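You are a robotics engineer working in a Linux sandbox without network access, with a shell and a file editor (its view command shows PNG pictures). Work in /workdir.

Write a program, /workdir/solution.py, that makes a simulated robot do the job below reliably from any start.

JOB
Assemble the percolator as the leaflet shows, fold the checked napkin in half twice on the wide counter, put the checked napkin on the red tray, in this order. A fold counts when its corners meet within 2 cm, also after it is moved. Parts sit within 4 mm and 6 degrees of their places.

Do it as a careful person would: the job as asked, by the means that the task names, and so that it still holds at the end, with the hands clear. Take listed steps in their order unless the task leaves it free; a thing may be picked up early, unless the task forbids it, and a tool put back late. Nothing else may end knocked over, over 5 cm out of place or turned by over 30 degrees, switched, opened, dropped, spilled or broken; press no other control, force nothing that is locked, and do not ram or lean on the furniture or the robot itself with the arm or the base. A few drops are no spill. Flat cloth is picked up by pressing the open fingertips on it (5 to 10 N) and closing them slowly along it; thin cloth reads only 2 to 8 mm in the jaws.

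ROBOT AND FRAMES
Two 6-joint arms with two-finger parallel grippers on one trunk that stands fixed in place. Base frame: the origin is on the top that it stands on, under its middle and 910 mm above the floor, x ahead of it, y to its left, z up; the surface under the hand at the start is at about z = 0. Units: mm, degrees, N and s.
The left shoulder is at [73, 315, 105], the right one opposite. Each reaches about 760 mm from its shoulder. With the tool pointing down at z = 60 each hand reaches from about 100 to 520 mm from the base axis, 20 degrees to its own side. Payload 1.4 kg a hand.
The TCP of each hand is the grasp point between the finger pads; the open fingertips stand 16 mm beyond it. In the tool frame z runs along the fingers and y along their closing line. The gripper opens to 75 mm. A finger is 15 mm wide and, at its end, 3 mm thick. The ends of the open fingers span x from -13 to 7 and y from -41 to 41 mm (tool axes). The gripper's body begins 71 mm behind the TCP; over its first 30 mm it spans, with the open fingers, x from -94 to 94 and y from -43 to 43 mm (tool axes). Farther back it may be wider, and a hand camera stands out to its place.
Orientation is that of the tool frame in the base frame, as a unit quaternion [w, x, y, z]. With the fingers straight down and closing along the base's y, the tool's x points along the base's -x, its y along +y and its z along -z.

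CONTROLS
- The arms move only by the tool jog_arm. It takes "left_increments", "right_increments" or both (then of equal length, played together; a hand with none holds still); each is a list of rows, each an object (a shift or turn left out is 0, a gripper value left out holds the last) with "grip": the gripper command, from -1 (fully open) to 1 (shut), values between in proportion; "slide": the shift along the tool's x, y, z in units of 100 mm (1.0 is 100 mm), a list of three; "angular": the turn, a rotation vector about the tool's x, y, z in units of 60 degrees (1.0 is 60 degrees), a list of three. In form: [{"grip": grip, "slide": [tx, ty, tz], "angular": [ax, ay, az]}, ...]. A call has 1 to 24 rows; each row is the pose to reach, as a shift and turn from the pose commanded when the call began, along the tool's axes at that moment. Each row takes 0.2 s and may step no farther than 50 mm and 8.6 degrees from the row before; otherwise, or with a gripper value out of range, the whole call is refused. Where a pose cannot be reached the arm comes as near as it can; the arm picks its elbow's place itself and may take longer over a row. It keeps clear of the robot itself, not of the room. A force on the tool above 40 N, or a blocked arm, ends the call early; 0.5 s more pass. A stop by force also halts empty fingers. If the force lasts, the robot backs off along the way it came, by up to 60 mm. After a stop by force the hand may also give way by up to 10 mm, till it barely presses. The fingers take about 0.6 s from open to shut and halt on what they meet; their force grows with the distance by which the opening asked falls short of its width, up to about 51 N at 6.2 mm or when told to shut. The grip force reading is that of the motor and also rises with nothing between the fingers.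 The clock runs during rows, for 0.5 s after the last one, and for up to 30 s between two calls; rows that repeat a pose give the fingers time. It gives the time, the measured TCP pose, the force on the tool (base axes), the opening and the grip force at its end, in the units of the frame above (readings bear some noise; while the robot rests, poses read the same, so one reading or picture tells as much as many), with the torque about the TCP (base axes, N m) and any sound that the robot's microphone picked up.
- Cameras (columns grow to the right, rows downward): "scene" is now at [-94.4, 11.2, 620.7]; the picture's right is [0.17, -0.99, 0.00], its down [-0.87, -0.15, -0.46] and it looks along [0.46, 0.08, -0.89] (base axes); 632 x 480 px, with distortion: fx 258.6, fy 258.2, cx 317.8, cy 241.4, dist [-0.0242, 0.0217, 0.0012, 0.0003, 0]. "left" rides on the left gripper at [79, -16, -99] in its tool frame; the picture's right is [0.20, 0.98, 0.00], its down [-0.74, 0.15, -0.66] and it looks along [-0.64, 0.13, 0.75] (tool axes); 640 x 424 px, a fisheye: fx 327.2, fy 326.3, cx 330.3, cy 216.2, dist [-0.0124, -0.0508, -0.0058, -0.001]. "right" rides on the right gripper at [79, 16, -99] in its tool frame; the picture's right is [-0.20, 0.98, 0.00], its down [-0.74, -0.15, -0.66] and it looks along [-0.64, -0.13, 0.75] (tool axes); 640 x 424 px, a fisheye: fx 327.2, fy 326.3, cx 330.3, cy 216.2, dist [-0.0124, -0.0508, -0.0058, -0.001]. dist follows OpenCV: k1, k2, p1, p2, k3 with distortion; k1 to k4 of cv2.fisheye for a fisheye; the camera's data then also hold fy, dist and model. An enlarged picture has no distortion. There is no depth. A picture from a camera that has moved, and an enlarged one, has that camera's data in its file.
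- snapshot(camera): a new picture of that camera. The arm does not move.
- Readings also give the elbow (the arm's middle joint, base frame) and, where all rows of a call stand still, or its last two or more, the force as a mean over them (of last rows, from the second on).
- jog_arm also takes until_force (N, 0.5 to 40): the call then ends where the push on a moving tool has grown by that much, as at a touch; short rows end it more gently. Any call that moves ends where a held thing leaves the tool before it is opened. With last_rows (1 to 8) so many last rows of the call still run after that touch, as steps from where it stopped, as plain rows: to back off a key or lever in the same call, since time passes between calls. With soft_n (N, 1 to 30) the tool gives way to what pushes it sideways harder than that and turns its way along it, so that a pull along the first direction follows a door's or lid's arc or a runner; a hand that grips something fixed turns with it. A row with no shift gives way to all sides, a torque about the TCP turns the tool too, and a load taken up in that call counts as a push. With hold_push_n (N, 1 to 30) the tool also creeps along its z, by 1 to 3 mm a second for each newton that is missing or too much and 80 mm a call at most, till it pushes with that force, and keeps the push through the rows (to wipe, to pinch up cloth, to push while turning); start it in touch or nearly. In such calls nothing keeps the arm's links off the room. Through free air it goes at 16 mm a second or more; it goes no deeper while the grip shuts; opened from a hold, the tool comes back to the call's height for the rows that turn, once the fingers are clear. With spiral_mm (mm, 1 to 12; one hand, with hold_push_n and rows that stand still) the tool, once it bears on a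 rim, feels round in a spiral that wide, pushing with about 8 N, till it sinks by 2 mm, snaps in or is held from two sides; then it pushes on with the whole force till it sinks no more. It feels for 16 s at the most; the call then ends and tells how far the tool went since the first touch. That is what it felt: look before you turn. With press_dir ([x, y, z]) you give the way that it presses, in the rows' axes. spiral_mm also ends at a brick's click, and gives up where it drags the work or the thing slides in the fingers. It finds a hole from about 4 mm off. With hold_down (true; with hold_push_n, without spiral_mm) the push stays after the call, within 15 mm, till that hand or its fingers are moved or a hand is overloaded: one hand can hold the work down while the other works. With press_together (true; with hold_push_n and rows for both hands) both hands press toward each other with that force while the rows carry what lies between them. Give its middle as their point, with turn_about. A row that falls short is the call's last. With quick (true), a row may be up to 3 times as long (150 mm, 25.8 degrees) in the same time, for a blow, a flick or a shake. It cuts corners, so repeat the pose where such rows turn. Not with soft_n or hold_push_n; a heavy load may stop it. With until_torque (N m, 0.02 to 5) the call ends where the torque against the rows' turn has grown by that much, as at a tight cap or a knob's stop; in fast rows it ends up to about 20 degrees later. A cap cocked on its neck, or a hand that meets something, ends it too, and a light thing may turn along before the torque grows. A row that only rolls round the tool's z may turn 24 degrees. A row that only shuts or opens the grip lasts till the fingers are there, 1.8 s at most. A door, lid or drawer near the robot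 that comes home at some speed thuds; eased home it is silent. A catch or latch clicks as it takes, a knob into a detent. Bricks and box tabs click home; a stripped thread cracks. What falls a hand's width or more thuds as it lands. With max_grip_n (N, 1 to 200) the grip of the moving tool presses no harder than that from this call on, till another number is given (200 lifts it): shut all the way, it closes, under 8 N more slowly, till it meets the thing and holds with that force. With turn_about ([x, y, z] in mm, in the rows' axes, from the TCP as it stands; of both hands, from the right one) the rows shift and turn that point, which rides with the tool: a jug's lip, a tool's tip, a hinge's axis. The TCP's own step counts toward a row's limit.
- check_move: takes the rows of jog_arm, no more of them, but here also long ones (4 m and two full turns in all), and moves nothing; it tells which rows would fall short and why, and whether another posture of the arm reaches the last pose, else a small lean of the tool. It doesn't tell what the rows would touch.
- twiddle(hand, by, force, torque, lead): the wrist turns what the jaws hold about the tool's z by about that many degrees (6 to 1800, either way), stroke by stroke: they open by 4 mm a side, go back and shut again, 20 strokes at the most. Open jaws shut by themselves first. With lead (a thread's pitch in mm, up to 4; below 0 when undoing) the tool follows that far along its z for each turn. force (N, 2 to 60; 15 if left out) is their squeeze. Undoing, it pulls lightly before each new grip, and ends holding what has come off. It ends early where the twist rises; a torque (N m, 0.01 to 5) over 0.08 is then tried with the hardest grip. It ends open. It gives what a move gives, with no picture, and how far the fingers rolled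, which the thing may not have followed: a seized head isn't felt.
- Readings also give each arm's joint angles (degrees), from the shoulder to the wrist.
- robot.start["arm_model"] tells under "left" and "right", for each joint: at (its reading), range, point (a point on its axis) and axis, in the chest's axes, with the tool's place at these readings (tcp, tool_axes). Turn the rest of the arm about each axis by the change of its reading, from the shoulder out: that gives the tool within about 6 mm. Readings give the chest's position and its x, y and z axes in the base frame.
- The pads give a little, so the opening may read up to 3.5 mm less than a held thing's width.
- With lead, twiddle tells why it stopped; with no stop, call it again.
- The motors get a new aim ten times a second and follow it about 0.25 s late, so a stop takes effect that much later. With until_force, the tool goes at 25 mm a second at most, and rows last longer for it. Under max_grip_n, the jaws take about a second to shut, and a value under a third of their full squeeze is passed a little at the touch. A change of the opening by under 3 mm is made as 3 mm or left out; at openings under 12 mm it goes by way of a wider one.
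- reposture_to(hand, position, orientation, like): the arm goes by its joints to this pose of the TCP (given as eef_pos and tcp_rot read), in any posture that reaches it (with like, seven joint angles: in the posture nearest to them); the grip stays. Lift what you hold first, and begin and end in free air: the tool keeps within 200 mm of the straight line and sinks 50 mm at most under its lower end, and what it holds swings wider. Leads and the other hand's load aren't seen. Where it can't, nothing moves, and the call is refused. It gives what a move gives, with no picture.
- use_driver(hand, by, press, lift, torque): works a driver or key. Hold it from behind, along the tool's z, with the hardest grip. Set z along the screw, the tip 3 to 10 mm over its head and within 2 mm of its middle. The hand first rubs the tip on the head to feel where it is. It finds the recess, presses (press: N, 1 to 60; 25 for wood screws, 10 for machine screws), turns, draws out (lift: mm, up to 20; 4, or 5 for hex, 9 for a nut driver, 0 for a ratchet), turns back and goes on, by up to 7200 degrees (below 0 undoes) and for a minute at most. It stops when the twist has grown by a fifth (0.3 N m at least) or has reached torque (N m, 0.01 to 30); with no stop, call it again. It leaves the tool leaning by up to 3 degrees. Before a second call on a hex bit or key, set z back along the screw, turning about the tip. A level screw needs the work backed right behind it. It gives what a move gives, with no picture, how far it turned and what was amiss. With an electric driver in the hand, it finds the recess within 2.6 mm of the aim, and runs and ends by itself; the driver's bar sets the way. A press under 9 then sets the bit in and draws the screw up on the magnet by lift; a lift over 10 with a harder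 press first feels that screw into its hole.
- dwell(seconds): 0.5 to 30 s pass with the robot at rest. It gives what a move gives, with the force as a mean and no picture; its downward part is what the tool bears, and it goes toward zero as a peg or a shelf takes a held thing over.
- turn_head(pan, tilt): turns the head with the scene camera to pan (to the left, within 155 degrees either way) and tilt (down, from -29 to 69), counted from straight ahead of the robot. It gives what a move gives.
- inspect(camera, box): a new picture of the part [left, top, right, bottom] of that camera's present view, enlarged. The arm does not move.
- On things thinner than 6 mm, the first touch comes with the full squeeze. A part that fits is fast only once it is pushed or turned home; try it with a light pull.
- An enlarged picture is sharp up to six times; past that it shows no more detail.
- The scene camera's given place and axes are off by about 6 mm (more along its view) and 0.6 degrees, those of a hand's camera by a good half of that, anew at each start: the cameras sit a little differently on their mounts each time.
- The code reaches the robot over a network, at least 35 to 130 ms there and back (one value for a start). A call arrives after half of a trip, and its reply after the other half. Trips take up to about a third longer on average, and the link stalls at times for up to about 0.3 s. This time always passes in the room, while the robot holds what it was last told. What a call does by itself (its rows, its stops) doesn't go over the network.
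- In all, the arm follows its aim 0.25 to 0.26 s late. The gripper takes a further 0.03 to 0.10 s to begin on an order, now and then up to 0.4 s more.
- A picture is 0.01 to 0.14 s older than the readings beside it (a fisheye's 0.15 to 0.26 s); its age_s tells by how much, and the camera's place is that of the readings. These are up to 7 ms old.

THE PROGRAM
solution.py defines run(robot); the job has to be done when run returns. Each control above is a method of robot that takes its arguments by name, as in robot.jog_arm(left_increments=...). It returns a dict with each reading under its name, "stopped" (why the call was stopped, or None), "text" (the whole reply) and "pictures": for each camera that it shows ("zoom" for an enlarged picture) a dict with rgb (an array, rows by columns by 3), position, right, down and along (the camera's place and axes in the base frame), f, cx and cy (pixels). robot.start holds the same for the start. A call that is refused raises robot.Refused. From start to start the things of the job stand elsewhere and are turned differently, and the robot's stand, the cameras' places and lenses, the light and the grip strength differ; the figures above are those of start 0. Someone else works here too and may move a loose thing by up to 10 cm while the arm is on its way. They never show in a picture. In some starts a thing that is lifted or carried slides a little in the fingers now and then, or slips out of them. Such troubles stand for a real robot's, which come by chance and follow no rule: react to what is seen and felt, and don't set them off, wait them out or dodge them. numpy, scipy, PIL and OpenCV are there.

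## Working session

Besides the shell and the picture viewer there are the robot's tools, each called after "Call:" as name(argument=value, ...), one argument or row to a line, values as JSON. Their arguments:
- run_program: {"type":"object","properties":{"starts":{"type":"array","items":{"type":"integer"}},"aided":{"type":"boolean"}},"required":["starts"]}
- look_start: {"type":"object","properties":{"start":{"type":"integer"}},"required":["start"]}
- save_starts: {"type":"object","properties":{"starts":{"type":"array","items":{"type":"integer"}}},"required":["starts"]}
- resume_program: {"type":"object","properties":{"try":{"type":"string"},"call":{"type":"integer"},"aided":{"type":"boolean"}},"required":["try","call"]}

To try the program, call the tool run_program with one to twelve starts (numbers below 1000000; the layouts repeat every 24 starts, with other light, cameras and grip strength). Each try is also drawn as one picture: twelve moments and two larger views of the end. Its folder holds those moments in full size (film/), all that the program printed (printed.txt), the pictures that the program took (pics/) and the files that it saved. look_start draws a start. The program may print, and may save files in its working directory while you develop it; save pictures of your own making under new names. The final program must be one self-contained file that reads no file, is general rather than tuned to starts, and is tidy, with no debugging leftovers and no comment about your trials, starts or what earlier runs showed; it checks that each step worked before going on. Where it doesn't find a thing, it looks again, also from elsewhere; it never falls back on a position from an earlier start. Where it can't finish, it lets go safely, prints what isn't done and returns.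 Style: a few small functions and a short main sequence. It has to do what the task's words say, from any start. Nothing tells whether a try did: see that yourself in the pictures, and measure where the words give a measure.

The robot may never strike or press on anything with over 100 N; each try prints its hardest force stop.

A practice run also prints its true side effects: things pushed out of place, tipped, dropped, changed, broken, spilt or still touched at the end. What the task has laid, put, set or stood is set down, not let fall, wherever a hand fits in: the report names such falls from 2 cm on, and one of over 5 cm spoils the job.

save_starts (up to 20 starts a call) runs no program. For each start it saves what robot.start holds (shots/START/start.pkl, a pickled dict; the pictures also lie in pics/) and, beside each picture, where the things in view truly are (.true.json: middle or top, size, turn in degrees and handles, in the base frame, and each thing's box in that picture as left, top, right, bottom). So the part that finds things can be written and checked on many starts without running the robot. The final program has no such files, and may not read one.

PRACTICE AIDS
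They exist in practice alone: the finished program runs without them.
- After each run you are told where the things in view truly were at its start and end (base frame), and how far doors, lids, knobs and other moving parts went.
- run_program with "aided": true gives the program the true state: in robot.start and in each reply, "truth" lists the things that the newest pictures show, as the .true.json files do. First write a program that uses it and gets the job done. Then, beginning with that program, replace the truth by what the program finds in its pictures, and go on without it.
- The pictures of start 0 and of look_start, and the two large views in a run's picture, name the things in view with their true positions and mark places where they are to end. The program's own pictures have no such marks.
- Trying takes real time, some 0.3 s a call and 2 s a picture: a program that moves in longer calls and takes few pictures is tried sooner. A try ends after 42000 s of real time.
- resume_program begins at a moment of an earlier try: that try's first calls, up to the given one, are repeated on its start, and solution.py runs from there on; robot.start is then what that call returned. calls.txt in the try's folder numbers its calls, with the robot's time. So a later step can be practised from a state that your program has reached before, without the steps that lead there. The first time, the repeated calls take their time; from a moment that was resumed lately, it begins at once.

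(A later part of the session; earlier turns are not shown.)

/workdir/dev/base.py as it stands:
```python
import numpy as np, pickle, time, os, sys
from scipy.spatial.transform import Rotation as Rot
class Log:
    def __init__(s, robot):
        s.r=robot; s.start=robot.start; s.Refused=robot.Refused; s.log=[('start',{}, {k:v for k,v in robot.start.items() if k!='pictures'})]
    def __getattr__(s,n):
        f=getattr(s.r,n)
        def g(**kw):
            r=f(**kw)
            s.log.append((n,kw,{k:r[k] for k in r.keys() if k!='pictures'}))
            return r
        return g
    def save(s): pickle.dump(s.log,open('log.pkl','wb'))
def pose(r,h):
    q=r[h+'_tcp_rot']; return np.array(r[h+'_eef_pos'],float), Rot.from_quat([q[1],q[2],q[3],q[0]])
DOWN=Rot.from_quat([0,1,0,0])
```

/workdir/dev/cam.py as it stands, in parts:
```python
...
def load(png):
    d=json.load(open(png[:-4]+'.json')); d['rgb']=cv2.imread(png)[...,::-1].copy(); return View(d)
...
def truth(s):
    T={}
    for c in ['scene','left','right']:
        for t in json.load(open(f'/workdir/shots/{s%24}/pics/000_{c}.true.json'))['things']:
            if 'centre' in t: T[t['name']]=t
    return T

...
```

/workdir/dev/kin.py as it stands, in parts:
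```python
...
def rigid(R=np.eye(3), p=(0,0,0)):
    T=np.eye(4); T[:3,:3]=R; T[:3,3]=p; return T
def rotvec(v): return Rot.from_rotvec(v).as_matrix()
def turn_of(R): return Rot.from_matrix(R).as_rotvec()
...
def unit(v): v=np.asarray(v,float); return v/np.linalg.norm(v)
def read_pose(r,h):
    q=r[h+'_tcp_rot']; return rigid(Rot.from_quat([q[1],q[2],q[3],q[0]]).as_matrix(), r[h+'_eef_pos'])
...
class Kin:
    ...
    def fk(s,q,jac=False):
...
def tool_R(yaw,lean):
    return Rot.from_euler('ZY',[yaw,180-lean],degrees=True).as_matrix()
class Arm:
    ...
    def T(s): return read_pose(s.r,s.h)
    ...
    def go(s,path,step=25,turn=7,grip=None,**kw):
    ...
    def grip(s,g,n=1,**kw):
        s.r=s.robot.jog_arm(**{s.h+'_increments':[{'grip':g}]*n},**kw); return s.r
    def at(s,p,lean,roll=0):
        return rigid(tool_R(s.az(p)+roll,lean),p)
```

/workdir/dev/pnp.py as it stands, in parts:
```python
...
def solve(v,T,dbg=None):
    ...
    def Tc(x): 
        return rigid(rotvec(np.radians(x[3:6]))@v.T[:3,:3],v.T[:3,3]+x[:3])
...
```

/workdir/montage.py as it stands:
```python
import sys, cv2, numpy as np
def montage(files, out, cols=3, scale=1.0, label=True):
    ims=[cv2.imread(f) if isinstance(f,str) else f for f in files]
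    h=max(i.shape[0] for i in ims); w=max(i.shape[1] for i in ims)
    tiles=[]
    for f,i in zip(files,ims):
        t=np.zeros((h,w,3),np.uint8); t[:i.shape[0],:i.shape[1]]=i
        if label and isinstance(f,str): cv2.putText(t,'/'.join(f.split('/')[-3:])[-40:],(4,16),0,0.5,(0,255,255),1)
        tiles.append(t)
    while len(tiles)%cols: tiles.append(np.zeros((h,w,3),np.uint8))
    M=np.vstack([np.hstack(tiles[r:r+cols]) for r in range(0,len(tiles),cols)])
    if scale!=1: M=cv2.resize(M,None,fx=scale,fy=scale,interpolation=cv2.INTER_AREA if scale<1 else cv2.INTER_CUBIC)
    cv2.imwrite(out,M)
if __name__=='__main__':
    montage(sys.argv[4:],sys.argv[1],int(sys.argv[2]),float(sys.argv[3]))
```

View /workdir/pics/m.png

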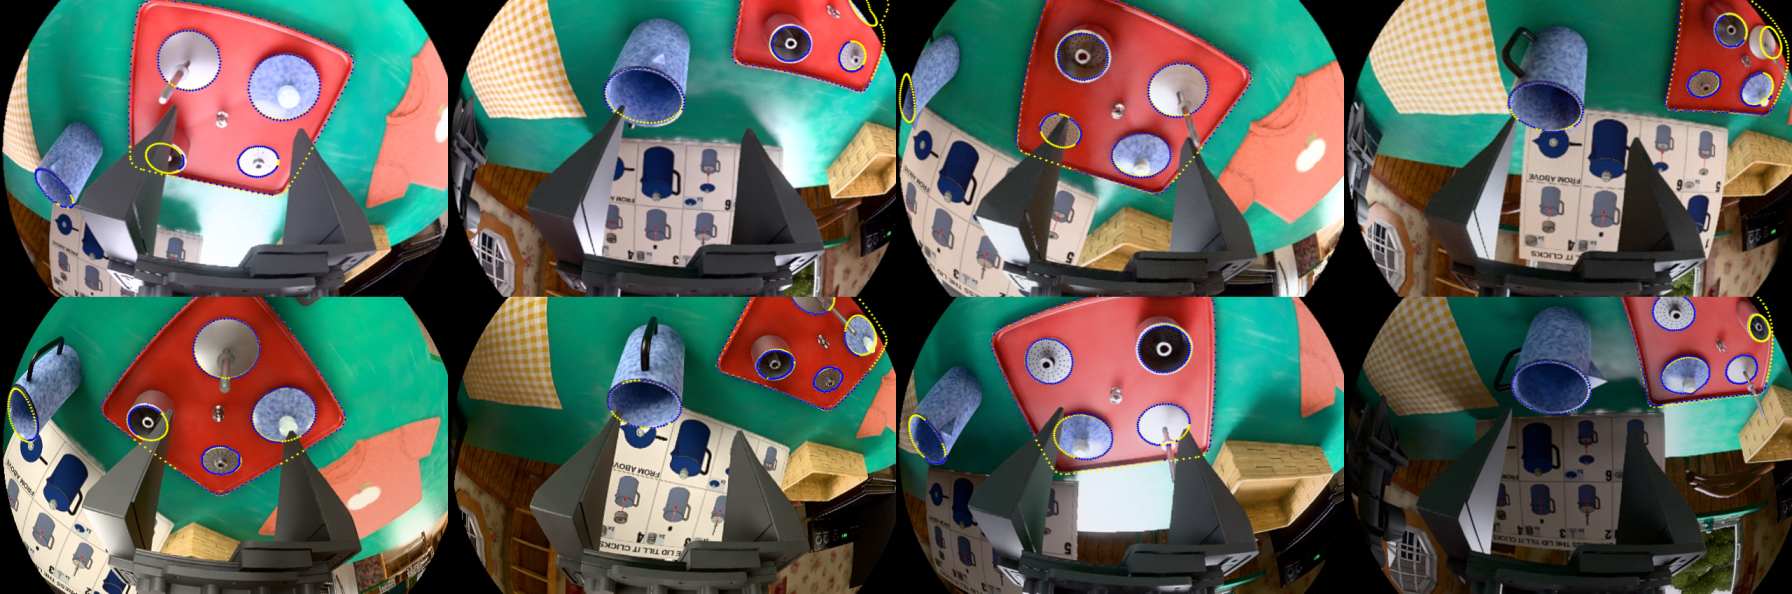

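```bash
cd /workdir; cat > solution.py <<'E'
import sys; sys.path.insert(0,'/workdir/dev')
from base import Log
from kin import *
def run(robot):
    robot=Log(robot)
    L=Arm(robot,'left')
    p=L.T[:3,3].copy(); p[2]=190
    L.go(L.at(p,20))
    L.go(L.at([250,290,165],10))
    q0=L.q
    for j,st in enumerate([0.5,0.5,0.5,0.8,0.8,1.2]):
        for k in [-3,-2,-1,0,1,3,2,1,0,-1,-3,0]:
            q=q0.copy(); q[j]+=np.radians(st*k)
            L.go(L.k.fk(q)); robot.snapshot(camera='left')
    robot.save()
E
```

```text
(no output)
```

Call:
run_program(
  starts=[2],
)

```text
start 2: the program ran to its end; ended at 61 s after 146 calls; force stops 0; side effects: none; picture: runs/008_start2/film.png
truly, at the start (base frame, mm): percolator middle [431.0, 58.0, 58.0], turned 157.0 degrees; pump stem middle [255.0, 235.0, 56.0], turned 179.0 degrees; coil spring middle [320.0, 289.0, 12.0], turned 179.0 degrees; coffee strainer middle [381.0, 226.0, 22.0], turned 179.0 degrees; spreader disc middle [383.0, 358.0, 10.0], turned 179.0 degrees; percolator lid middle [259.0, 353.0, 24.0], turned 179.0 degrees; checked napkin middle [412.0, -269.0, 0.0], its own corners [[240.0, -87.0, 1.0], [234.0, -430.0, 1.0], [575.0, -442.0, 1.0], [582.0, -100.0, 1.0]], 100% lying open; wide counter top [400.0, 20.0, 0.0], turned -90.0 degrees; red tray top [316.0, 294.0, 4.0], turned 179.0 degrees; red tray middle [316.0, 294.0, 6.0], turned 179.0 degrees; microwave door middle [481.0, -543.0, 144.0], turned to 0.0 degrees (shut 0.0, open 100.0); microwave time dial middle [236.0, -518.0, 149.0], turned to 0.0 degrees (shut 0.0, open 330.0); microwave stop button middle [258.0, -527.0, 47.0], slid to -0.0 (shut 0.0, open 2.0); microwave start button middle [214.0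, -527.0, 47.0], slid to -0.0 (shut 0.0, open 2.0); percolator leaflet middle [741.0, 104.0, 133.0], turned -89.0 degrees; splint basket middle [630.0, 630.0, 43.0], turned -180.0 degrees
truly, at the end (base frame, mm): percolator middle [431.0, 58.0, 58.0], turned 157.0 degrees; pump stem middle [255.0, 235.0, 56.0], turned 179.0 degrees; coil spring middle [320.0, 289.0, 12.0], turned 179.0 degrees; coffee strainer middle [381.0, 226.0, 22.0], turned 179.0 degrees; spreader disc middle [383.0, 358.0, 10.0], turned 179.0 degrees; percolator lid middle [259.0, 353.0, 24.0], turned 179.0 degrees; checked napkin middle [412.0, -269.0, 0.0], its own corners [[240.0, -87.0, 1.0], [234.0, -430.0, 1.0], [575.0, -442.0, 1.0], [582.0, -100.0, 1.0]], 100% lying open; wide counter top [400.0, 20.0, 0.0], turned -90.0 degrees; red tray top [316.0, 294.0, 4.0], turned 179.0 degrees; red tray middle [316.0, 294.0, 6.0], turned 179.0 degrees; microwave door middle [481.0, -543.0, 144.0], turned to 0.0 degrees (shut 0.0, open 100.0); microwave time dial middle [236.0, -518.0, 149.0], turned to 0.0 degrees (shut 0.0, open 330.0); microwave stop button middle [258.0, -527.0, 47.0], slid to -0.0 (shut 0.0, open 2.0); microwave start button middle [214.0, -527.0, 47.0], slid to -0.0 (shut 0.0, open 2.0); microwave turntable middle [472.0, -713.0, 49.0], turned to 0.0 degrees (shut 0.0, open 90.0)
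truly, parts that move: microwave door turns from 0 (shut) to 100 (open) degrees: 0 at the start, 0 to 0 on the way, 0 at the end; microwave time dial turns from 0 (shut) to 330 (open) degrees: 0 at the start, 0 to 0 on the way, 0 at the end; microwave stop button slides from 0 (shut) to 2 (open) mm: -0 at the start, -0 to -0 on the way, -0 at the end; microwave start button slides from 0 (shut) to 2 (open) mm: -0 at the start, -0 to -0 on the way, -0 at the end; microwave turntable turns from 0 (shut) to 90 (open) degrees: 0 at the start, 0 to 0 on the way, 0 at the end
```

```bash
cd /workdir/dev; cat > play.py <<'E'
from pnp import *
np.set_printoptions(precision=2)
d=sys.argv[1]; s=int(d.split('start')[-1]); T=truth(s); log=pickle.load(open(d+'/log.pkl','rb'))
rs=[log[i-1][2] for i,l in enumerate(log) if l[0]=='snapshot' and l[1]['camera']=='left']
K=Kin(log[0][2],'left'); first=None
for i,(f,r) in enumerate(zip(sorted(glob.glob(d+'/pics/*left.png'))[1:],rs)):
    v=load(f); x,res,Tc=solve(v,T); M=read_pose(r,'left'); Tt=Tc@inv(v.T)@M
    q,_=K.ik(M,np.radians(r['left_joint angles'])[J]); qt,_=K.ik(Tt,q)
    if first is None: first=(q,qt-q); print(np.degrees(qt-q))
    if i%12==0: print('joint',i//12+1)
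    print(np.degrees(q-first[0])[i//12].round(2),np.degrees(qt-q-first[1]),(Tt[:3,3]-M[:3,3]).round(1))
E
python3 play.py $(ls -d /workdir/runs/* | tail -1)
```

```text
[-0.47  3.91 -1.61  1.58 -2.7   2.13]
joint 1
0.0 [0. 0. 0. 0. 0. 0.] [ 2.6 -8.  -4.7]
-0.28 [-0.17  0.1  -0.09  0.07  0.19  0.03] [ 2.8 -6.8 -4.6]
0.45 [-0.27 -0.11  0.04  0.    0.28  0.15] [ 2.4 -6.4 -4.5]
1.17 [-0.08 -0.08  0.03  0.01  0.35  0.19] [ 2.3 -6.9 -4.5]
1.51 [ 0.01 -0.13 -0.03 -0.14  0.43  0.44] [ 3.  -7.2 -4.2]
2.89 [-0.68 -0.35  0.22  0.05  0.17  0.03] [ 1.2 -5.2 -4.6]
2.52 [-0.11 -0.11  0.01  0.11  0.34  0.06] [ 1.8 -6.7 -4.4]
1.75 [ 0.04 -0.13 -0.06  0.12  0.33  0.11] [ 2.  -7.3 -4. ]
1.24 [ 0.15 -0.17  0.03  0.04  0.4   0.25] [ 2.  -7.5 -4.3]
0.62 [ 0.    0.14 -0.24  0.21  0.24  0.07] [ 2.7 -7.3 -4.1]
-0.62 [-0.02  0.01 -0.06  0.08  0.17  0.09] [ 2.6 -7.4 -4.5]
0.9 [-0.44 -0.17  0.03  0.04  0.26  0.05] [ 2.2 -5.8 -4.3]
joint 2
-0.87 [-0.36  0.01  0.07  0.05  0.36  0.19] [ 2.4 -5.9 -5. ]
-1.09 [-0.28 -0.1   0.02 -0.01  0.31  0.12] [ 2.6 -6.3 -4.4]
-1.06 [-0.21 -0.1   0.08  0.    0.35  0.19] [ 2.2 -6.4 -4.7]
-0.08 [-0.14 -0.35  0.11  0.01  0.28  0.15] [ 1.7 -6.8 -4.1]
0.5 [-0.07 -0.1  -0.04  0.09  0.36  0.23] [ 2.2 -6.9 -4.2]
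1.51 [ 0.02 -0.11 -0.06  0.09  0.28  0.12] [ 2.2 -7.3 -4.2]
1.31 [-0.3  -0.21  0.04  0.05  0.33  0.11] [ 2.  -6.1 -4.3]
0.58 [-0.14 -0.23  0.1   0.01  0.37  0.3 ] [ 1.9 -6.7 -4.4]
0.58 [-0.3  -0.05 -0.04  0.1   0.25  0.06] [ 2.3 -6.3 -4.4]
-0.82 [-0.35 -0.25  0.19 -0.04  0.23  0.07] [ 2.  -6.2 -4.7]
-2.06 [-0.06 -0.1   0.24 -0.09  0.39  0.23] [ 2.1 -6.9 -5.3]
-0.12 [-0.08 -0.14  0.12  0.01  0.27  0.18] [ 1.9 -7.1 -4.7]
joint 3
-1.82 [-0.25 -0.59  0.46 -0.23  0.23  0.14] [ 1.6 -6.5 -5.2]
-1.23 [-0.16 -0.28  0.19 -0.04  0.39  0.24] [ 2.  -6.4 -5. ]
-0.49 [ 0.01 -0.14  0.03  0.05  0.42  0.22] [ 2.2 -7.  -4.5]
-0.29 [ 0.05 -0.13  0.07 -0.05  0.38  0.36] [ 2.4 -7.3 -4.6]
0.41 [-0.45 -0.1  -0.    0.03  0.2  -0.05] [ 2.3 -5.9 -4.3]
1.61 [ 0.21  0.02 -0.16  0.06  0.4   0.31] [ 2.5 -7.8 -3.7]
1.37 [ 0.02 -0.03 -0.03  0.07  0.31  0.12] [ 2.1 -7.3 -4. ]
0.61 [-0.05 -0.13 -0.02  0.08  0.34  0.26] [ 2.  -7.1 -4. ]
-0.24 [-0.21 -0.05  0.07  0.07  0.21  0.11] [ 2.  -6.7 -4.9]
-0.65 [-0.28 -0.28  0.16  0.    0.31  0.11] [ 1.8 -6.2 -4.7]
-1.38 [ 0.14 -0.16  0.23  0.09  0.41  0.29] [ 1.4 -7.4 -5.5]
-0.59 [-0.43 -0.22  0.03 -0.06 -0.16 -0.13] [ 2.6 -6.9 -4.3]
joint 4
-1.98 [ 0.08 -0.29  0.14  0.03  0.51  0.31] [ 1.6 -6.9 -5. ]
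-1.76 [ 0.21 -0.32  0.14 -0.01  0.59  0.59] [ 1.7 -7.4 -4.9]
-0.98 [ 0.08 -0.3   0.13 -0.13  0.39  0.25] [ 2.3 -7.3 -4.6]
-0.32 [-0.12 -0.21  0.08  0.02  0.3   0.08] [ 1.9 -6.8 -4.4]
1.33 [ 0.06 -0.18  0.1  -0.14  0.3   0.15] [ 2.6 -7.5 -4.3]
2.28 [-0.28  0.08 -0.02 -0.03  0.21  0.05] [ 2.9 -6.6 -4.3]
2.14 [-0.1  -0.05 -0.    0.04  0.27  0.17] [ 2.4 -7.1 -4. ]
1.09 [-0.4  -0.01 -0.08  0.11  0.27  0.05] [ 2.4 -6.  -4. ]
0.24 [-0.06 -0.28  0.09  0.04  0.31  0.08] [ 1.8 -6.9 -4.2]
-0.66 [-0.26 -0.06 -0.01  0.11  0.27  0.1 ] [ 2.1 -6.3 -4.7]
-2.32 [ 0.2  -0.32  0.21 -0.03  0.53  0.28] [ 1.6 -7.3 -5.3]
-0.34 [-0.02 -0.13  0.07 -0.01  0.34  0.32] [ 2.2 -7.2 -4.7]
joint 5
-2.79 [ 0.07 -0.34  0.23 -0.12  0.66  0.16] [ 1.9 -6.4 -4.4]
-2.48 [ 0.02 -0.3   0.15 -0.06  0.37  0.28] [ 2.  -7.2 -4.1]
-1.0 [-0.28 -0.16 -0.    0.05  0.25  0.15] [ 2.2 -6.5 -4.1]
-0.31 [-0.3  -0.13  0.04  0.04  0.19  0.07] [ 2.1 -6.5 -4.5]
0.29 [ 0.11 -0.17  0.02  0.05  0.22  0.27] [ 2.  -7.9 -4.3]
2.01 [-0.05 -0.1   0.08  0.1  -0.16 -0.13] [ 1.7 -8.2 -5. ]
1.44 [-0.33 -0.13  0.05  0.02  0.16 -0.09] [ 2.2 -6.3 -4.8]
0.61 [-0.22 -0.08  0.05  0.02  0.6  -0.04] [ 2.3 -5.5 -4.9]
-0.72 [ 0.13 -0.22  0.18 -0.07  0.74  0.5 ] [ 2.  -6.7 -4.8]
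-0.76 [-0.32 -0.17  0.1  -0.    0.36  0.06] [ 2.1 -5.9 -4.6]
-2.76 [-0.16 -0.41  0.2  -0.05  0.42  0.17] [ 1.7 -6.3 -3.9]
-0.83 [ 0.   -0.18  0.05  0.03  0.28  0.26] [ 2.1 -7.4 -4.3]
joint 6
-4.0 [ 0.22 -0.16  0.29 -0.11  0.46  0.82] [ 1.7 -8.  -5.5]
-2.67 [-0.04 -0.16  0.06  0.07  0.29  0.16] [ 1.8 -7.1 -4.6]
-1.03 [-0.09 -0.1  -0.01  0.09  0.33 -0.21] [ 2.1 -6.6 -4.4]
-0.08 [-0.   -0.1  -0.03  0.15  0.6  -0.04] [ 1.9 -6.2 -4.3]
1.15 [-0.18 -0.03 -0.09  0.14  0.39 -0.14] [ 2.3 -6.1 -4.2]
3.82 [-0.33 -0.01 -0.04  0.06  0.28 -0.04] [ 2.6 -6.  -4.4]
2.55 [-0.09 -0.21  0.11 -0.04  0.32  0.02] [ 2.2 -6.8 -4.5]
1.42 [-0.32  0.13 -0.12  0.09  0.2  -0.  ] [ 2.8 -6.4 -4.5]
-0.1 [ 0.07 -0.21  0.13 -0.06  0.37  0.26] [ 2.1 -7.3 -4.6]
-1.32 [ 0.04 -0.45  0.26 -0.06  0.38  0.27] [ 1.3 -7.2 -4.5]
-4.06 [ 0.15 -0.26  0.16 -0.03  0.4   0.41] [ 1.7 -7.6 -4.7]
-0.15 [-0.06 -0.35  0.17 -0.04  0.35  0.13] [ 1.8 -6.9 -4.3]
```

```bash
cd /workdir/dev; cat > pnp2.py <<'E'
from pnp import *
import pnp
np.set_printoptions(precision=1)
D=pickle.load(open('pnp.pkl','rb')); E={}
for s in [2,6,10,14]:
    d=f'/workdir/runs/007_start{s}'; T=truth(s); K=Kin(D[s][0],'left'); print(s); E[s]=(D[s][0],[])
    for i,(f,(qq,M,V,Tc,_,_)) in enumerate(zip(sorted(glob.glob(d+'/pics/*left.png'))[1:],D[s][1])):
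        v=load(f); best=None
        for dx in (-8,0,8):
            ax=M[:3,:3]@[0,1,0]; c=np.array(T['red tray']['centre'])
            R=rotvec(ax*np.radians(dx/4)); v.T=rigid(R,c-R@c)@Tc
            for k in range(2):
                x,res,t=solve(v,T); v.T=t
            sc=np.sum(np.exp(-res**2/0.5))
            if best is None or sc>best[0]: best=(sc,t,len(res),np.median(np.abs(res)))
        Tt=best[1]@inv(V)@M; A=Rot.from_euler('z',-qq[0],degrees=True).as_matrix()
        print(qq.round(0),'dp',A.T@(Tt[:3,3]-M[:3,3]),'dR',A.T@np.degrees(turn_of(Tt[:3,:3]@M[:3,:3].T)),best[2],best[3].round(2))
        E[s][1].append((qq,M,V,best[1],best[2],best[3]))
pickle.dump(E,open('pnp2.pkl','wb'))
E
python3 pnp2.py
```

```text
2
[  1. -28. 107.  85.  90.  -1.] dp [ 3.9 -8.4 -5.6] dR [-3.   4.2  2.2] 320 0.26
[  1. -12. 107.  82.  90.  -0.] dp [ 3.7 -6.9 -2.5] dR [-2.7  4.   3. ] 311 0.31
[-12.  -7. 102.  81.  92.  26.] dp [ 1.1 -6.9 -1.1] dR [-3.7  2.7  1.7] 257 0.31
[ 15.  -7. 101.  81.  88. -26.] dp [-7.9 -1.7 -3.7] dR [-2.8  1.7  3.1] 299 0.43
[  1. -13.  91.  82.  90.  -1.] dp [ -5.5 -10.   -7.3] dR [-2.6  2.3  1.9] 288 0.48
[16. -4. 97. 75. 90.  0.] dp [-3.4 -3.8 -4.5] dR [-1.9  2.3  3. ] 278 0.47
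[ 17. -14. 104.  80.  90.  -0.] dp [ 2.6 -1.5 -4.8] dR [-2.6  4.   2.6] 302 0.44
[ 16. -15. 104.  82.  94.  22.] dp [ 3.6 -2.4 -5. ] dR [-2.2  3.9  2. ] 324 0.37
[18.  8. 78. 78. 91.  0.] dp [-4.4 -3.7 -5.5] dR [-1.5  2.3  3. ] 215 0.42
[34. 13. 69. 77. 97. 19.] dp [ -1.8   1.3 -12.5] dR [-1.1  3.2  2.7] 181 0.45
[34. 30. 57. 71. 90.  0.] dp [ -3.2   4.  -13.6] dR [-2.8  3.8  1.6] 69 0.15
[  0. -35. 121.  69.  90.  -1.] dp [ 4.2 -8.6 -7.6] dR [-3.1  4.2  1.3] 313 0.3
6
[-21. -18. 102.  81.  90.   0.] dp [-3.7 -3.4 -4.9] dR [-2.   1.8  1.2] 318 0.45
[-21.  -1.  97.  80.  90.   0.] dp [-5.3 -3.1 -0.2] dR [-2.1  1.5  1.2] 287 0.63
[-34.   4.  91.  81.  92.  27.] dp [ -1.3 -10.3   1.6] dR [-1.4  2.8  1. ] 217 0.38
[ -8.   4.  90.  81.  88. -27.] dp [-4.3  1.7 -0.8] dR [-1.7  2.3  1.5] 310 0.51
[-21.  -3.  83.  80.  90.  -0.] dp [ -0.3 -10.6  -3.8] dR [-0.8  3.2  1.7] 212 0.4
[-6.  7. 86. 75. 90.  0.] dp [-4.4  0.1 -1.5] dR [-2.   2.4  1.1] 241 0.47
[ 4. -4. 95. 79. 90. -0.] dp [-3.2  0.2 -1.6] dR [-1.5  2.1  1.2] 322 0.57
[ 3. -4. 95. 80. 94. 23.] dp [-3.3 -2.8  0.3] dR [-1.7  2.3  0.8] 307 0.48
[14. -4. 91. 78. 91.  0.] dp [-4.5  3.  -3.1] dR [-1.6  2.4  1.2] 279 0.5
[30.  0. 85. 75. 98. 20.] dp [-1.3  0.5 -6.4] dR [-1.   3.   1.4] 234 0.5
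[29. 15. 78. 66. 90.  0.] dp [-4.5  3.9 -8.3] dR [-0.4  1.8  3.3] 65 0.22
[-21. -24. 117.  62.  90.   0.] dp [-4.3 -5.2 -7.1] dR [-1.8  1.5  0.5] 285 0.64
10
[-33. -32. 109.  86.  90.  -0.] dp [-5.3 -4.2 -1.2] dR [-0.3  2.6 -0.8] 354 0.45
[-33. -16. 110.  83.  90.   0.] dp [-7.1 -5.9  0.8] dR [-0.1  2.2 -1.1] 296 0.46
[-47. -11. 104.  82.  92.  26.] dp [ -8.3 -10.   -0.2] dR [-0.4  2.4 -1.1] 254 0.47
[-20. -11. 104.  82.  88. -26.] dp [-4.6  0.7  1.3] dR [-0.3  2.3 -0.5] 308 0.48
[-34. -17.  94.  83.  89.  -1.] dp [-9.1 -2.3 -1.7] dR [-0.7  2.6 -0.9] 264 0.49
[-19.  -8. 101.  75.  90.   1.] dp [-6.9 -1.1  0.4] dR [-0.4  2.4 -0.6] 295 0.55
[ -8. -18. 106.  82.  90.  -1.] dp [-4.6  0.8  0.1] dR [-0.2  2.4 -0.4] 341 0.4
[ -9. -18. 106.  82.  94.  23.] dp [-6.6 -1.3 -0.9] dR [-0.3  2.  -0.9] 350 0.43
[  3. -20. 103.  82.  90.   0.] dp [-7.9  3.7 -0.1] dR [-0.1  2.1 -0.6] 281 0.42
[ 21. -16.  98.  77.  98.  20.] dp [-1.6  3.1 -4.3] dR [ 0.5  3.8 -0.1] 251 0.39
[19. -2. 96. 64. 91.  0.] dp [-4.1  3.2 -5.6] dR [1.4 2.6 0.9] 103 0.21
[-33. -40. 124.  71.  90.   0.] dp [-6.6 -5.3 -4.1] dR [ 0.   2.7 -1.1] 325 0.47
14
[ 6.  0. 86. 78. 90. -0.] dp [-0.6  2.  -1.5] dR [ 2.2  0.7 -0.7] 348 0.32
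[ 6. 20. 72. 84. 90. -0.] dp [ 0.   1.8 -1.1] dR [ 2.   0.5 -1.3] 285 0.3
[-6. 25. 63. 87. 92. 27.] dp [-1.3  1.7 -2.2] dR [ 1.3  0.8 -1.6] 206 0.33
[ 18.  26.  63.  86.  88. -28.] dp [ 2.1  5.2 -1.1] dR [ 1.6  0.5 -1. ] 249 0.26
[ 7. 18. 58. 84. 90.  0.] dp [-0.3  1.  -3.7] dR [ 2.   0.8 -0.8] 211 0.25
[21. 29. 56. 82. 90.  0.] dp [-0.2  4.1 -2. ] dR [ 2.   0.7 -0.8] 281 0.24
[22. 17. 72. 81. 90. -0.] dp [ 0.2  4.2 -1.8] dR [ 2.   0.6 -0.8] 341 0.35
[21. 16. 72. 82. 94. 24.] dp [-0.4  1.7 -2.4] dR [ 1.9  0.9 -1.2] 372 0.35
[22. 16. 68. 80. 90.  0.] dp [ 0.7  3.6 -2.2] dR [ 2.3  0.9 -0.8] 328 0.32
[38. 21. 59. 79. 97. 19.] dp [ 1.6  5.1 -5.8] dR [ 2.4  1.3 -0.5] 278 0.26
[38. 42. 35. 80. 91.  1.] dp [-0.9  4.7 -6.7] dR [ 2.9  0.2 -0.7] 106 0.26
[  6.  -4. 102.  58.  90.  -0.] dp [-1.5  1.6 -2.3] dR [ 2.   0.5 -0.6] 309 0.33
```

```bash
cd /workdir
cat > solution.py <<'E'
import sys; sys.path.insert(0,'/workdir/dev')
from base import Log
from kin import *
from cam import View
def nap(r):
    t=[t for t in r['truth'] if t['name']=='checked napkin']
    return np.array(t[0]['own_corners']) if t else None
def run(robot):
    robot=Log(robot)
    A=Arm(robot,'right'); C=nap(robot.start)
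    def shot():
        r=robot.inspect(camera='scene',box=[320,90,560,280]); print(nap(r).tolist(), A.r['right_eef_pos'],A.r['right_width'],A.r['right_force'])
    a=(C[1]+C[2])/2; b=(C[0]+C[3])/2; u=unit(b-a); yaw=np.degrees(np.arctan2(u[1],u[0]))-90
    R=tool_R(yaw,0)
    w=40; g=1-2*w/75
    p=a+u*16; p[2]=60
    A.go(rigid(R,p),grip=g); p[2]=30; A.go(rigid(R,p)); robot.snapshot(camera='right')
    A.r=robot.jog_arm(right_increments=[{'grip':g}]*10,hold_push_n=7); print(A.r['text']); robot.snapshot(camera='right')
    A.r=robot.jog_arm(right_increments=[{'grip':float(x)} for x in np.linspace(g,1,12)]+[{'grip':1}]*2,hold_push_n=7); print(A.r['text']); robot.snapshot(camera='right')
    shot()
    z0=A.T[2,3]; L=np.linalg.norm(b-a)
    def arc(t): 
        q=a+u*(16+(L-16)*(1-np.cos(t))/2); q[2]=z0+110*np.sin(t)+5*t/np.pi; return rigid(R,q)
    for k in range(4):
        A.go([arc(t) for t in np.linspace(k,k+1,6)[1:]*np.pi/4],step=15); shot()
    robot.snapshot(camera='right')
    A.grip(g,4); shot()
    T=A.T; T[2,3]+=80; A.go(T); shot()
    A.go(A.at([250,-330,150],10)); shot()
    robot.save()
E
```

```text
(no output)
```

Call:
run_program(
  starts=[0],
  aided=true,
)

```text
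start 0: the program ran to its end; ended at 31 s after 23 calls; force stops 0; side effects: none; picture: runs/009_start0/film.png
truly, at the start (base frame, mm): percolator middle [365.0, 108.0, 58.0], turned 176.0 degrees; pump stem middle [224.0, 380.0, 56.0], turned 122.0 degrees; coil spring middle [305.0, 354.0, 12.0], turned 122.0 degrees; coffee strainer middle [285.0, 269.0, 22.0], turned 122.0 degrees; spreader disc middle [397.0, 338.0, 10.0], turned 122.0 degrees; percolator lid middle [326.0, 440.0, 24.0], turned 122.0 degrees; checked napkin middle [422.0, -206.0, 0.0], its own corners [[238.0, -36.0, 1.0], [255.0, -379.0, 1.0], [597.0, -368.0, 1.0], [579.0, -26.0, 1.0]], 100% lying open; wide counter top [400.0, 70.0, 0.0], turned -90.0 degrees; red tray top [307.0, 360.0, 4.0], turned 122.0 degrees; red tray middle [307.0, 360.0, 6.0], turned 122.0 degrees; microwave door middle [481.0, -493.0, 144.0], turned to 0.0 degrees (shut 0.0, open 100.0); microwave time dial middle [236.0, -468.0, 149.0], turned to 0.0 degrees (shut 0.0, open 330.0); microwave stop button middle [258.0, -477.0, 47.0], slid to -0.0 (shut 0.0, open 2.0); microwave start button middle [214.0, -477.0, 47.0], slid to -0.0 (shut 0.0, open 2.0); orange t-shirt middle [195.0, 794.0, 2.0], its own corners (two of the hem, then the upper outer ends) [[362.0, 1025.0, 2.0], [29.0, 1025.0, 2.0], [-57.0, 679.0, 3.0], [447.0, 679.0, 3.0]], the middle of its top edge [195.0, 591.0, 2.0], 100% lying open; microwave turntable middle [472.0, -663.0, 49.0], turned to 0.0 degrees (shut 0.0, open 90.0)
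truly, at the end (base frame, mm): percolator middle [365.0, 108.0, 58.0], turned 176.0 degrees; pump stem middle [224.0, 380.0, 56.0], turned 122.0 degrees; coil spring middle [305.0, 354.0, 12.0], turned 122.0 degrees; coffee strainer middle [285.0, 269.0, 22.0], turned 122.0 degrees; spreader disc middle [397.0, 338.0, 10.0], turned 122.0 degrees; percolator lid middle [326.0, 440.0, 24.0], turned 122.0 degrees; checked napkin middle [414.0, -109.0, 4.0], its own corners [[233.0, -50.0, 1.0], [419.0, -163.0, 16.0], [455.0, -136.0, 4.0], [575.0, -52.0, 1.0]], 43% lying open; wide counter top [400.0, 70.0, 0.0], turned -90.0 degrees; red tray top [307.0, 360.0, 4.0], turned 122.0 degrees; microwave time dial middle [236.0, -468.0, 149.0], turned to 0.0 degrees (shut 0.0, open 330.0); microwave stop button middle [258.0, -477.0, 47.0], slid to -0.0 (shut 0.0, open 2.0); microwave start button middle [214.0, -477.0, 47.0], slid to -0.0 (shut 0.0, open 2.0); red tray middle [307.0, 360.0, 6.0], turned 122.0 degrees; microwave door middle [481.0, -493.0, 144.0], turned to 0.0 degrees (shut 0.0, open 100.0); orange t-shirt middle [195.0, 794.0, 2.0], its own corners (two of the hem, then the upper outer ends) [[362.0, 1025.0, 2.0], [29.0, 1025.0, 2.0], [-57.0, 679.0, 3.0], [447.0, 679.0, 3.0]], the middle of its top edge [195.0, 591.0, 2.0], 100% lying open; toaster cancel button middle [-10.0, -495.0, 38.0], slid to -0.0 (shut 0.0, open 2.0)
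truly, parts that move: microwave door turns from 0 (shut) to 100 (open) degrees: 0 at the start, 0 to 0 on the way, 0 at the end; microwave time dial turns from 0 (shut) to 330 (open) degrees: 0 at the start, 0 to 0 on the way, 0 at the end; microwave stop button slides from 0 (shut) to 2 (open) mm: -0 at the start, -0 to -0 on the way, -0 at the end; microwave start button slides from 0 (shut) to 2 (open) mm: -0 at the start, -0 to -0 on the way, -0 at the end; microwave turntable turns from 0 (shut) to 90 (open) degrees: 0 at the start, 0 to 0 on the way, 0 at the end; toaster cancel button slides from 0 (shut) to 2 (open) mm: -0 at the start, -0 to -0 on the way, -0 at the end
5, 0.0, 7.4]
right_mean force: [1.37, -0.1, 4.7]
right_moment: [0.18, -0.04, 0.01]
right_width: 40.0
right_gripper_force: 0.1
right_joint angles: [-7.7, 34.5, 0.0, 84.5, 61.0, 90.2, -10.8]
right_elbow: [228.0, -322.9, 323.0]
right joints allow a turn about the tool's z of: [130.0, -110.0]
chest position: [0.0, -0.1, 105.1]
chest axes: [[1.0, 0.0, 0.0001], [0.0, 1.0, -0.0001], [-0.0001, 0.0001, 1.0]]
head pan, tilt: [9.7, 62.4]
t: 13.5
left_eef_pos: [209.0, 517.1, 112.1]
left_tcp_rot: [-0.004, -0.001, 1.0, 0.004]
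left_force: [0.9, 0.0, 0.2]
left_mean force: [0.07, -0.02, -0.08]
left_moment: [0.01, 0.01, -0.03]
left_width: 75.0
left_gripper_force: 0.1
left_joint angles: [-47.9, 4.0, 0.0, 103.4, 72.5, 90.7, -47.8]
left_elbow: [86.0, 329.0, 368.0]
right_eef_pos: [425.2, -357.9, 15.8]
right_tcp_rot: [0.004, -0.026, 1.0, -0.001]
right_force: [0.2, 1.7, 9.3]
right_mean force: [0.54, 0.59, 8.37]
right_moment: [-0.03, -0.01, -0.02]
right_width: 2.0
right_gripper_force: 18.4
right_joint angles: [-7.7, 34.1, 0.0, 85.1, 60.3, 90.0, -10.7]
right_elbow: [226.0, -322.9, 324.0]
right joints allow a turn about the tool's z of: [130.0, -110.0]
chest position: [0.0, -0.1, 105.1]
chest axes: [[1.0, 0.0, 0.0001], [0.0, 1.0, -0.0001], [-0.0001, 0.0001, 1.0]]
head pan, tilt: [9.7, 62.4]
[[230.0, -68.0, 1.0], [273.0, -409.0, 1.0], [578.0, -394.0, 1.0], [570.0, -51.0, 1.0]] [425.2, -357.9, 15.8] 2.0 [0.2, 1.7, 9.3]
[[230.0, -68.0, 1.0], [320.0, -394.0, 1.0], [540.0, -385.0, 1.0], [571.0, -51.0, 1.0]] [423.5, -311.1, 71.6] 2.0 [-3.2, -0.8, -1.8]
[[229.0, -68.0, 1.0], [425.0, -244.0, 1.0], [490.0, -268.0, 25.0], [571.0, -52.0, 1.0]] [417.1, -192.4, 132.7] 2.0 [-3.1, -0.9, -1.8]
[[229.0, -68.0, 1.0], [421.0, -188.0, 11.0], [456.0, -176.0, 13.0], [571.0, -52.0, 1.0]] [410.0, -81.5, 97.9] 2.0 [-1.1, -0.6, 0.1]
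[[233.0, -50.0, 1.0], [419.0, -165.0, 17.0], [455.0, -144.0, 8.0], [575.0, -52.0, 1.0]] [410.2, -32.0, 23.4] 2.0 [0.8, -0.1, 2.3]
[[233.0, -50.0, 1.0], [419.0, -163.0, 15.0], [456.0, -136.0, 4.0], [575.0, -52.0, 1.0]] [409.1, -31.7, 21.4] 40.0 [0.0, 0.0, 1.2]
STOP None ['right hand out of reach, approached as far as the arm can: row 4 (row 4: joint 4 at its end (1 is at the shoulder); short by 21.0 mm and 0.0 degrees)']
[[233.0, -50.0, 1.0], [419.0, -163.0, 16.0], [455.0, -136.0, 4.0], [575.0, -52.0, 1.0]] [409.9, -30.8, 80.1] 40.0 [-1.3, -0.9, 0.7]
[[233.0, -50.0, 1.0], [419.0, -163.0, 16.0], [455.0, -136.0, 4.0], [575.0, -52.0, 1.0]] [249.0, -328.9, 150.5] 40.0 [2.0, 0.4, 1.4]
```

```bash
cd /workdir; d=$(ls -d runs/* | tail -1); echo $d; grep -v "^left\|chest\|elbow\|head" $d/printed.txt | cut -c1-220; python3 montage.py pics/m.png 4 0.7 $(ls $d/pics/*.png | tail -n +4)
```

```text
runs/009_start0
t: 5.0
right_eef_pos: [425.6, -358.8, 16.3]
right_tcp_rot: [0.001, -0.026, 1.0, -0.002]
right_force: [1.5, 0.0, 7.4]
right_mean force: [1.37, -0.1, 4.7]
right_moment: [0.18, -0.04, 0.01]
right_width: 40.0
right_gripper_force: 0.1
right_joint angles: [-7.7, 34.5, 0.0, 84.5, 61.0, 90.2, -10.8]
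right joints allow a turn about the tool's z of: [130.0, -110.0]
t: 13.5
right_eef_pos: [425.2, -357.9, 15.8]
right_tcp_rot: [0.004, -0.026, 1.0, -0.001]
right_force: [0.2, 1.7, 9.3]
right_mean force: [0.54, 0.59, 8.37]
right_moment: [-0.03, -0.01, -0.02]
right_width: 2.0
right_gripper_force: 18.4
right_joint angles: [-7.7, 34.1, 0.0, 85.1, 60.3, 90.0, -10.7]
right joints allow a turn about the tool's z of: [130.0, -110.0]
[[230.0, -68.0, 1.0], [273.0, -409.0, 1.0], [578.0, -394.0, 1.0], [570.0, -51.0, 1.0]] [425.2, -357.9, 15.8] 2.0 [0.2, 1.7, 9.3]
[[230.0, -68.0, 1.0], [320.0, -394.0, 1.0], [540.0, -385.0, 1.0], [571.0, -51.0, 1.0]] [423.5, -311.1, 71.6] 2.0 [-3.2, -0.8, -1.8]
[[229.0, -68.0, 1.0], [425.0, -244.0, 1.0], [490.0, -268.0, 25.0], [571.0, -52.0, 1.0]] [417.1, -192.4, 132.7] 2.0 [-3.1, -0.9, -1.8]
[[229.0, -68.0, 1.0], [421.0, -188.0, 11.0], [456.0, -176.0, 13.0], [571.0, -52.0, 1.0]] [410.0, -81.5, 97.9] 2.0 [-1.1, -0.6, 0.1]
[[233.0, -50.0, 1.0], [419.0, -165.0, 17.0], [455.0, -144.0, 8.0], [575.0, -52.0, 1.0]] [410.2, -32.0, 23.4] 2.0 [0.8, -0.1, 2.3]
[[233.0, -50.0, 1.0], [419.0, -163.0, 15.0], [456.0, -136.0, 4.0], [575.0, -52.0, 1.0]] [409.1, -31.7, 21.4] 40.0 [0.0, 0.0, 1.2]
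STOP None ['right hand out of reach, approached as far as the arm can: row 4 (row 4: joint 4 at its end (1 is at the shoulder); short by 21.0 mm and 0.0 degrees)']
[[233.0, -50.0, 1.0], [419.0, -163.0, 16.0], [455.0, -136.0, 4.0], [575.0, -52.0, 1.0]] [409.9, -30.8, 80.1] 40.0 [-1.3, -0.9, 0.7]
[[233.0, -50.0, 1.0], [419.0, -163.0, 16.0], [455.0, -136.0, 4.0], [575.0, -52.0, 1.0]] [249.0, -328.9, 150.5] 40.0 [2.0, 0.4, 1.4]
```

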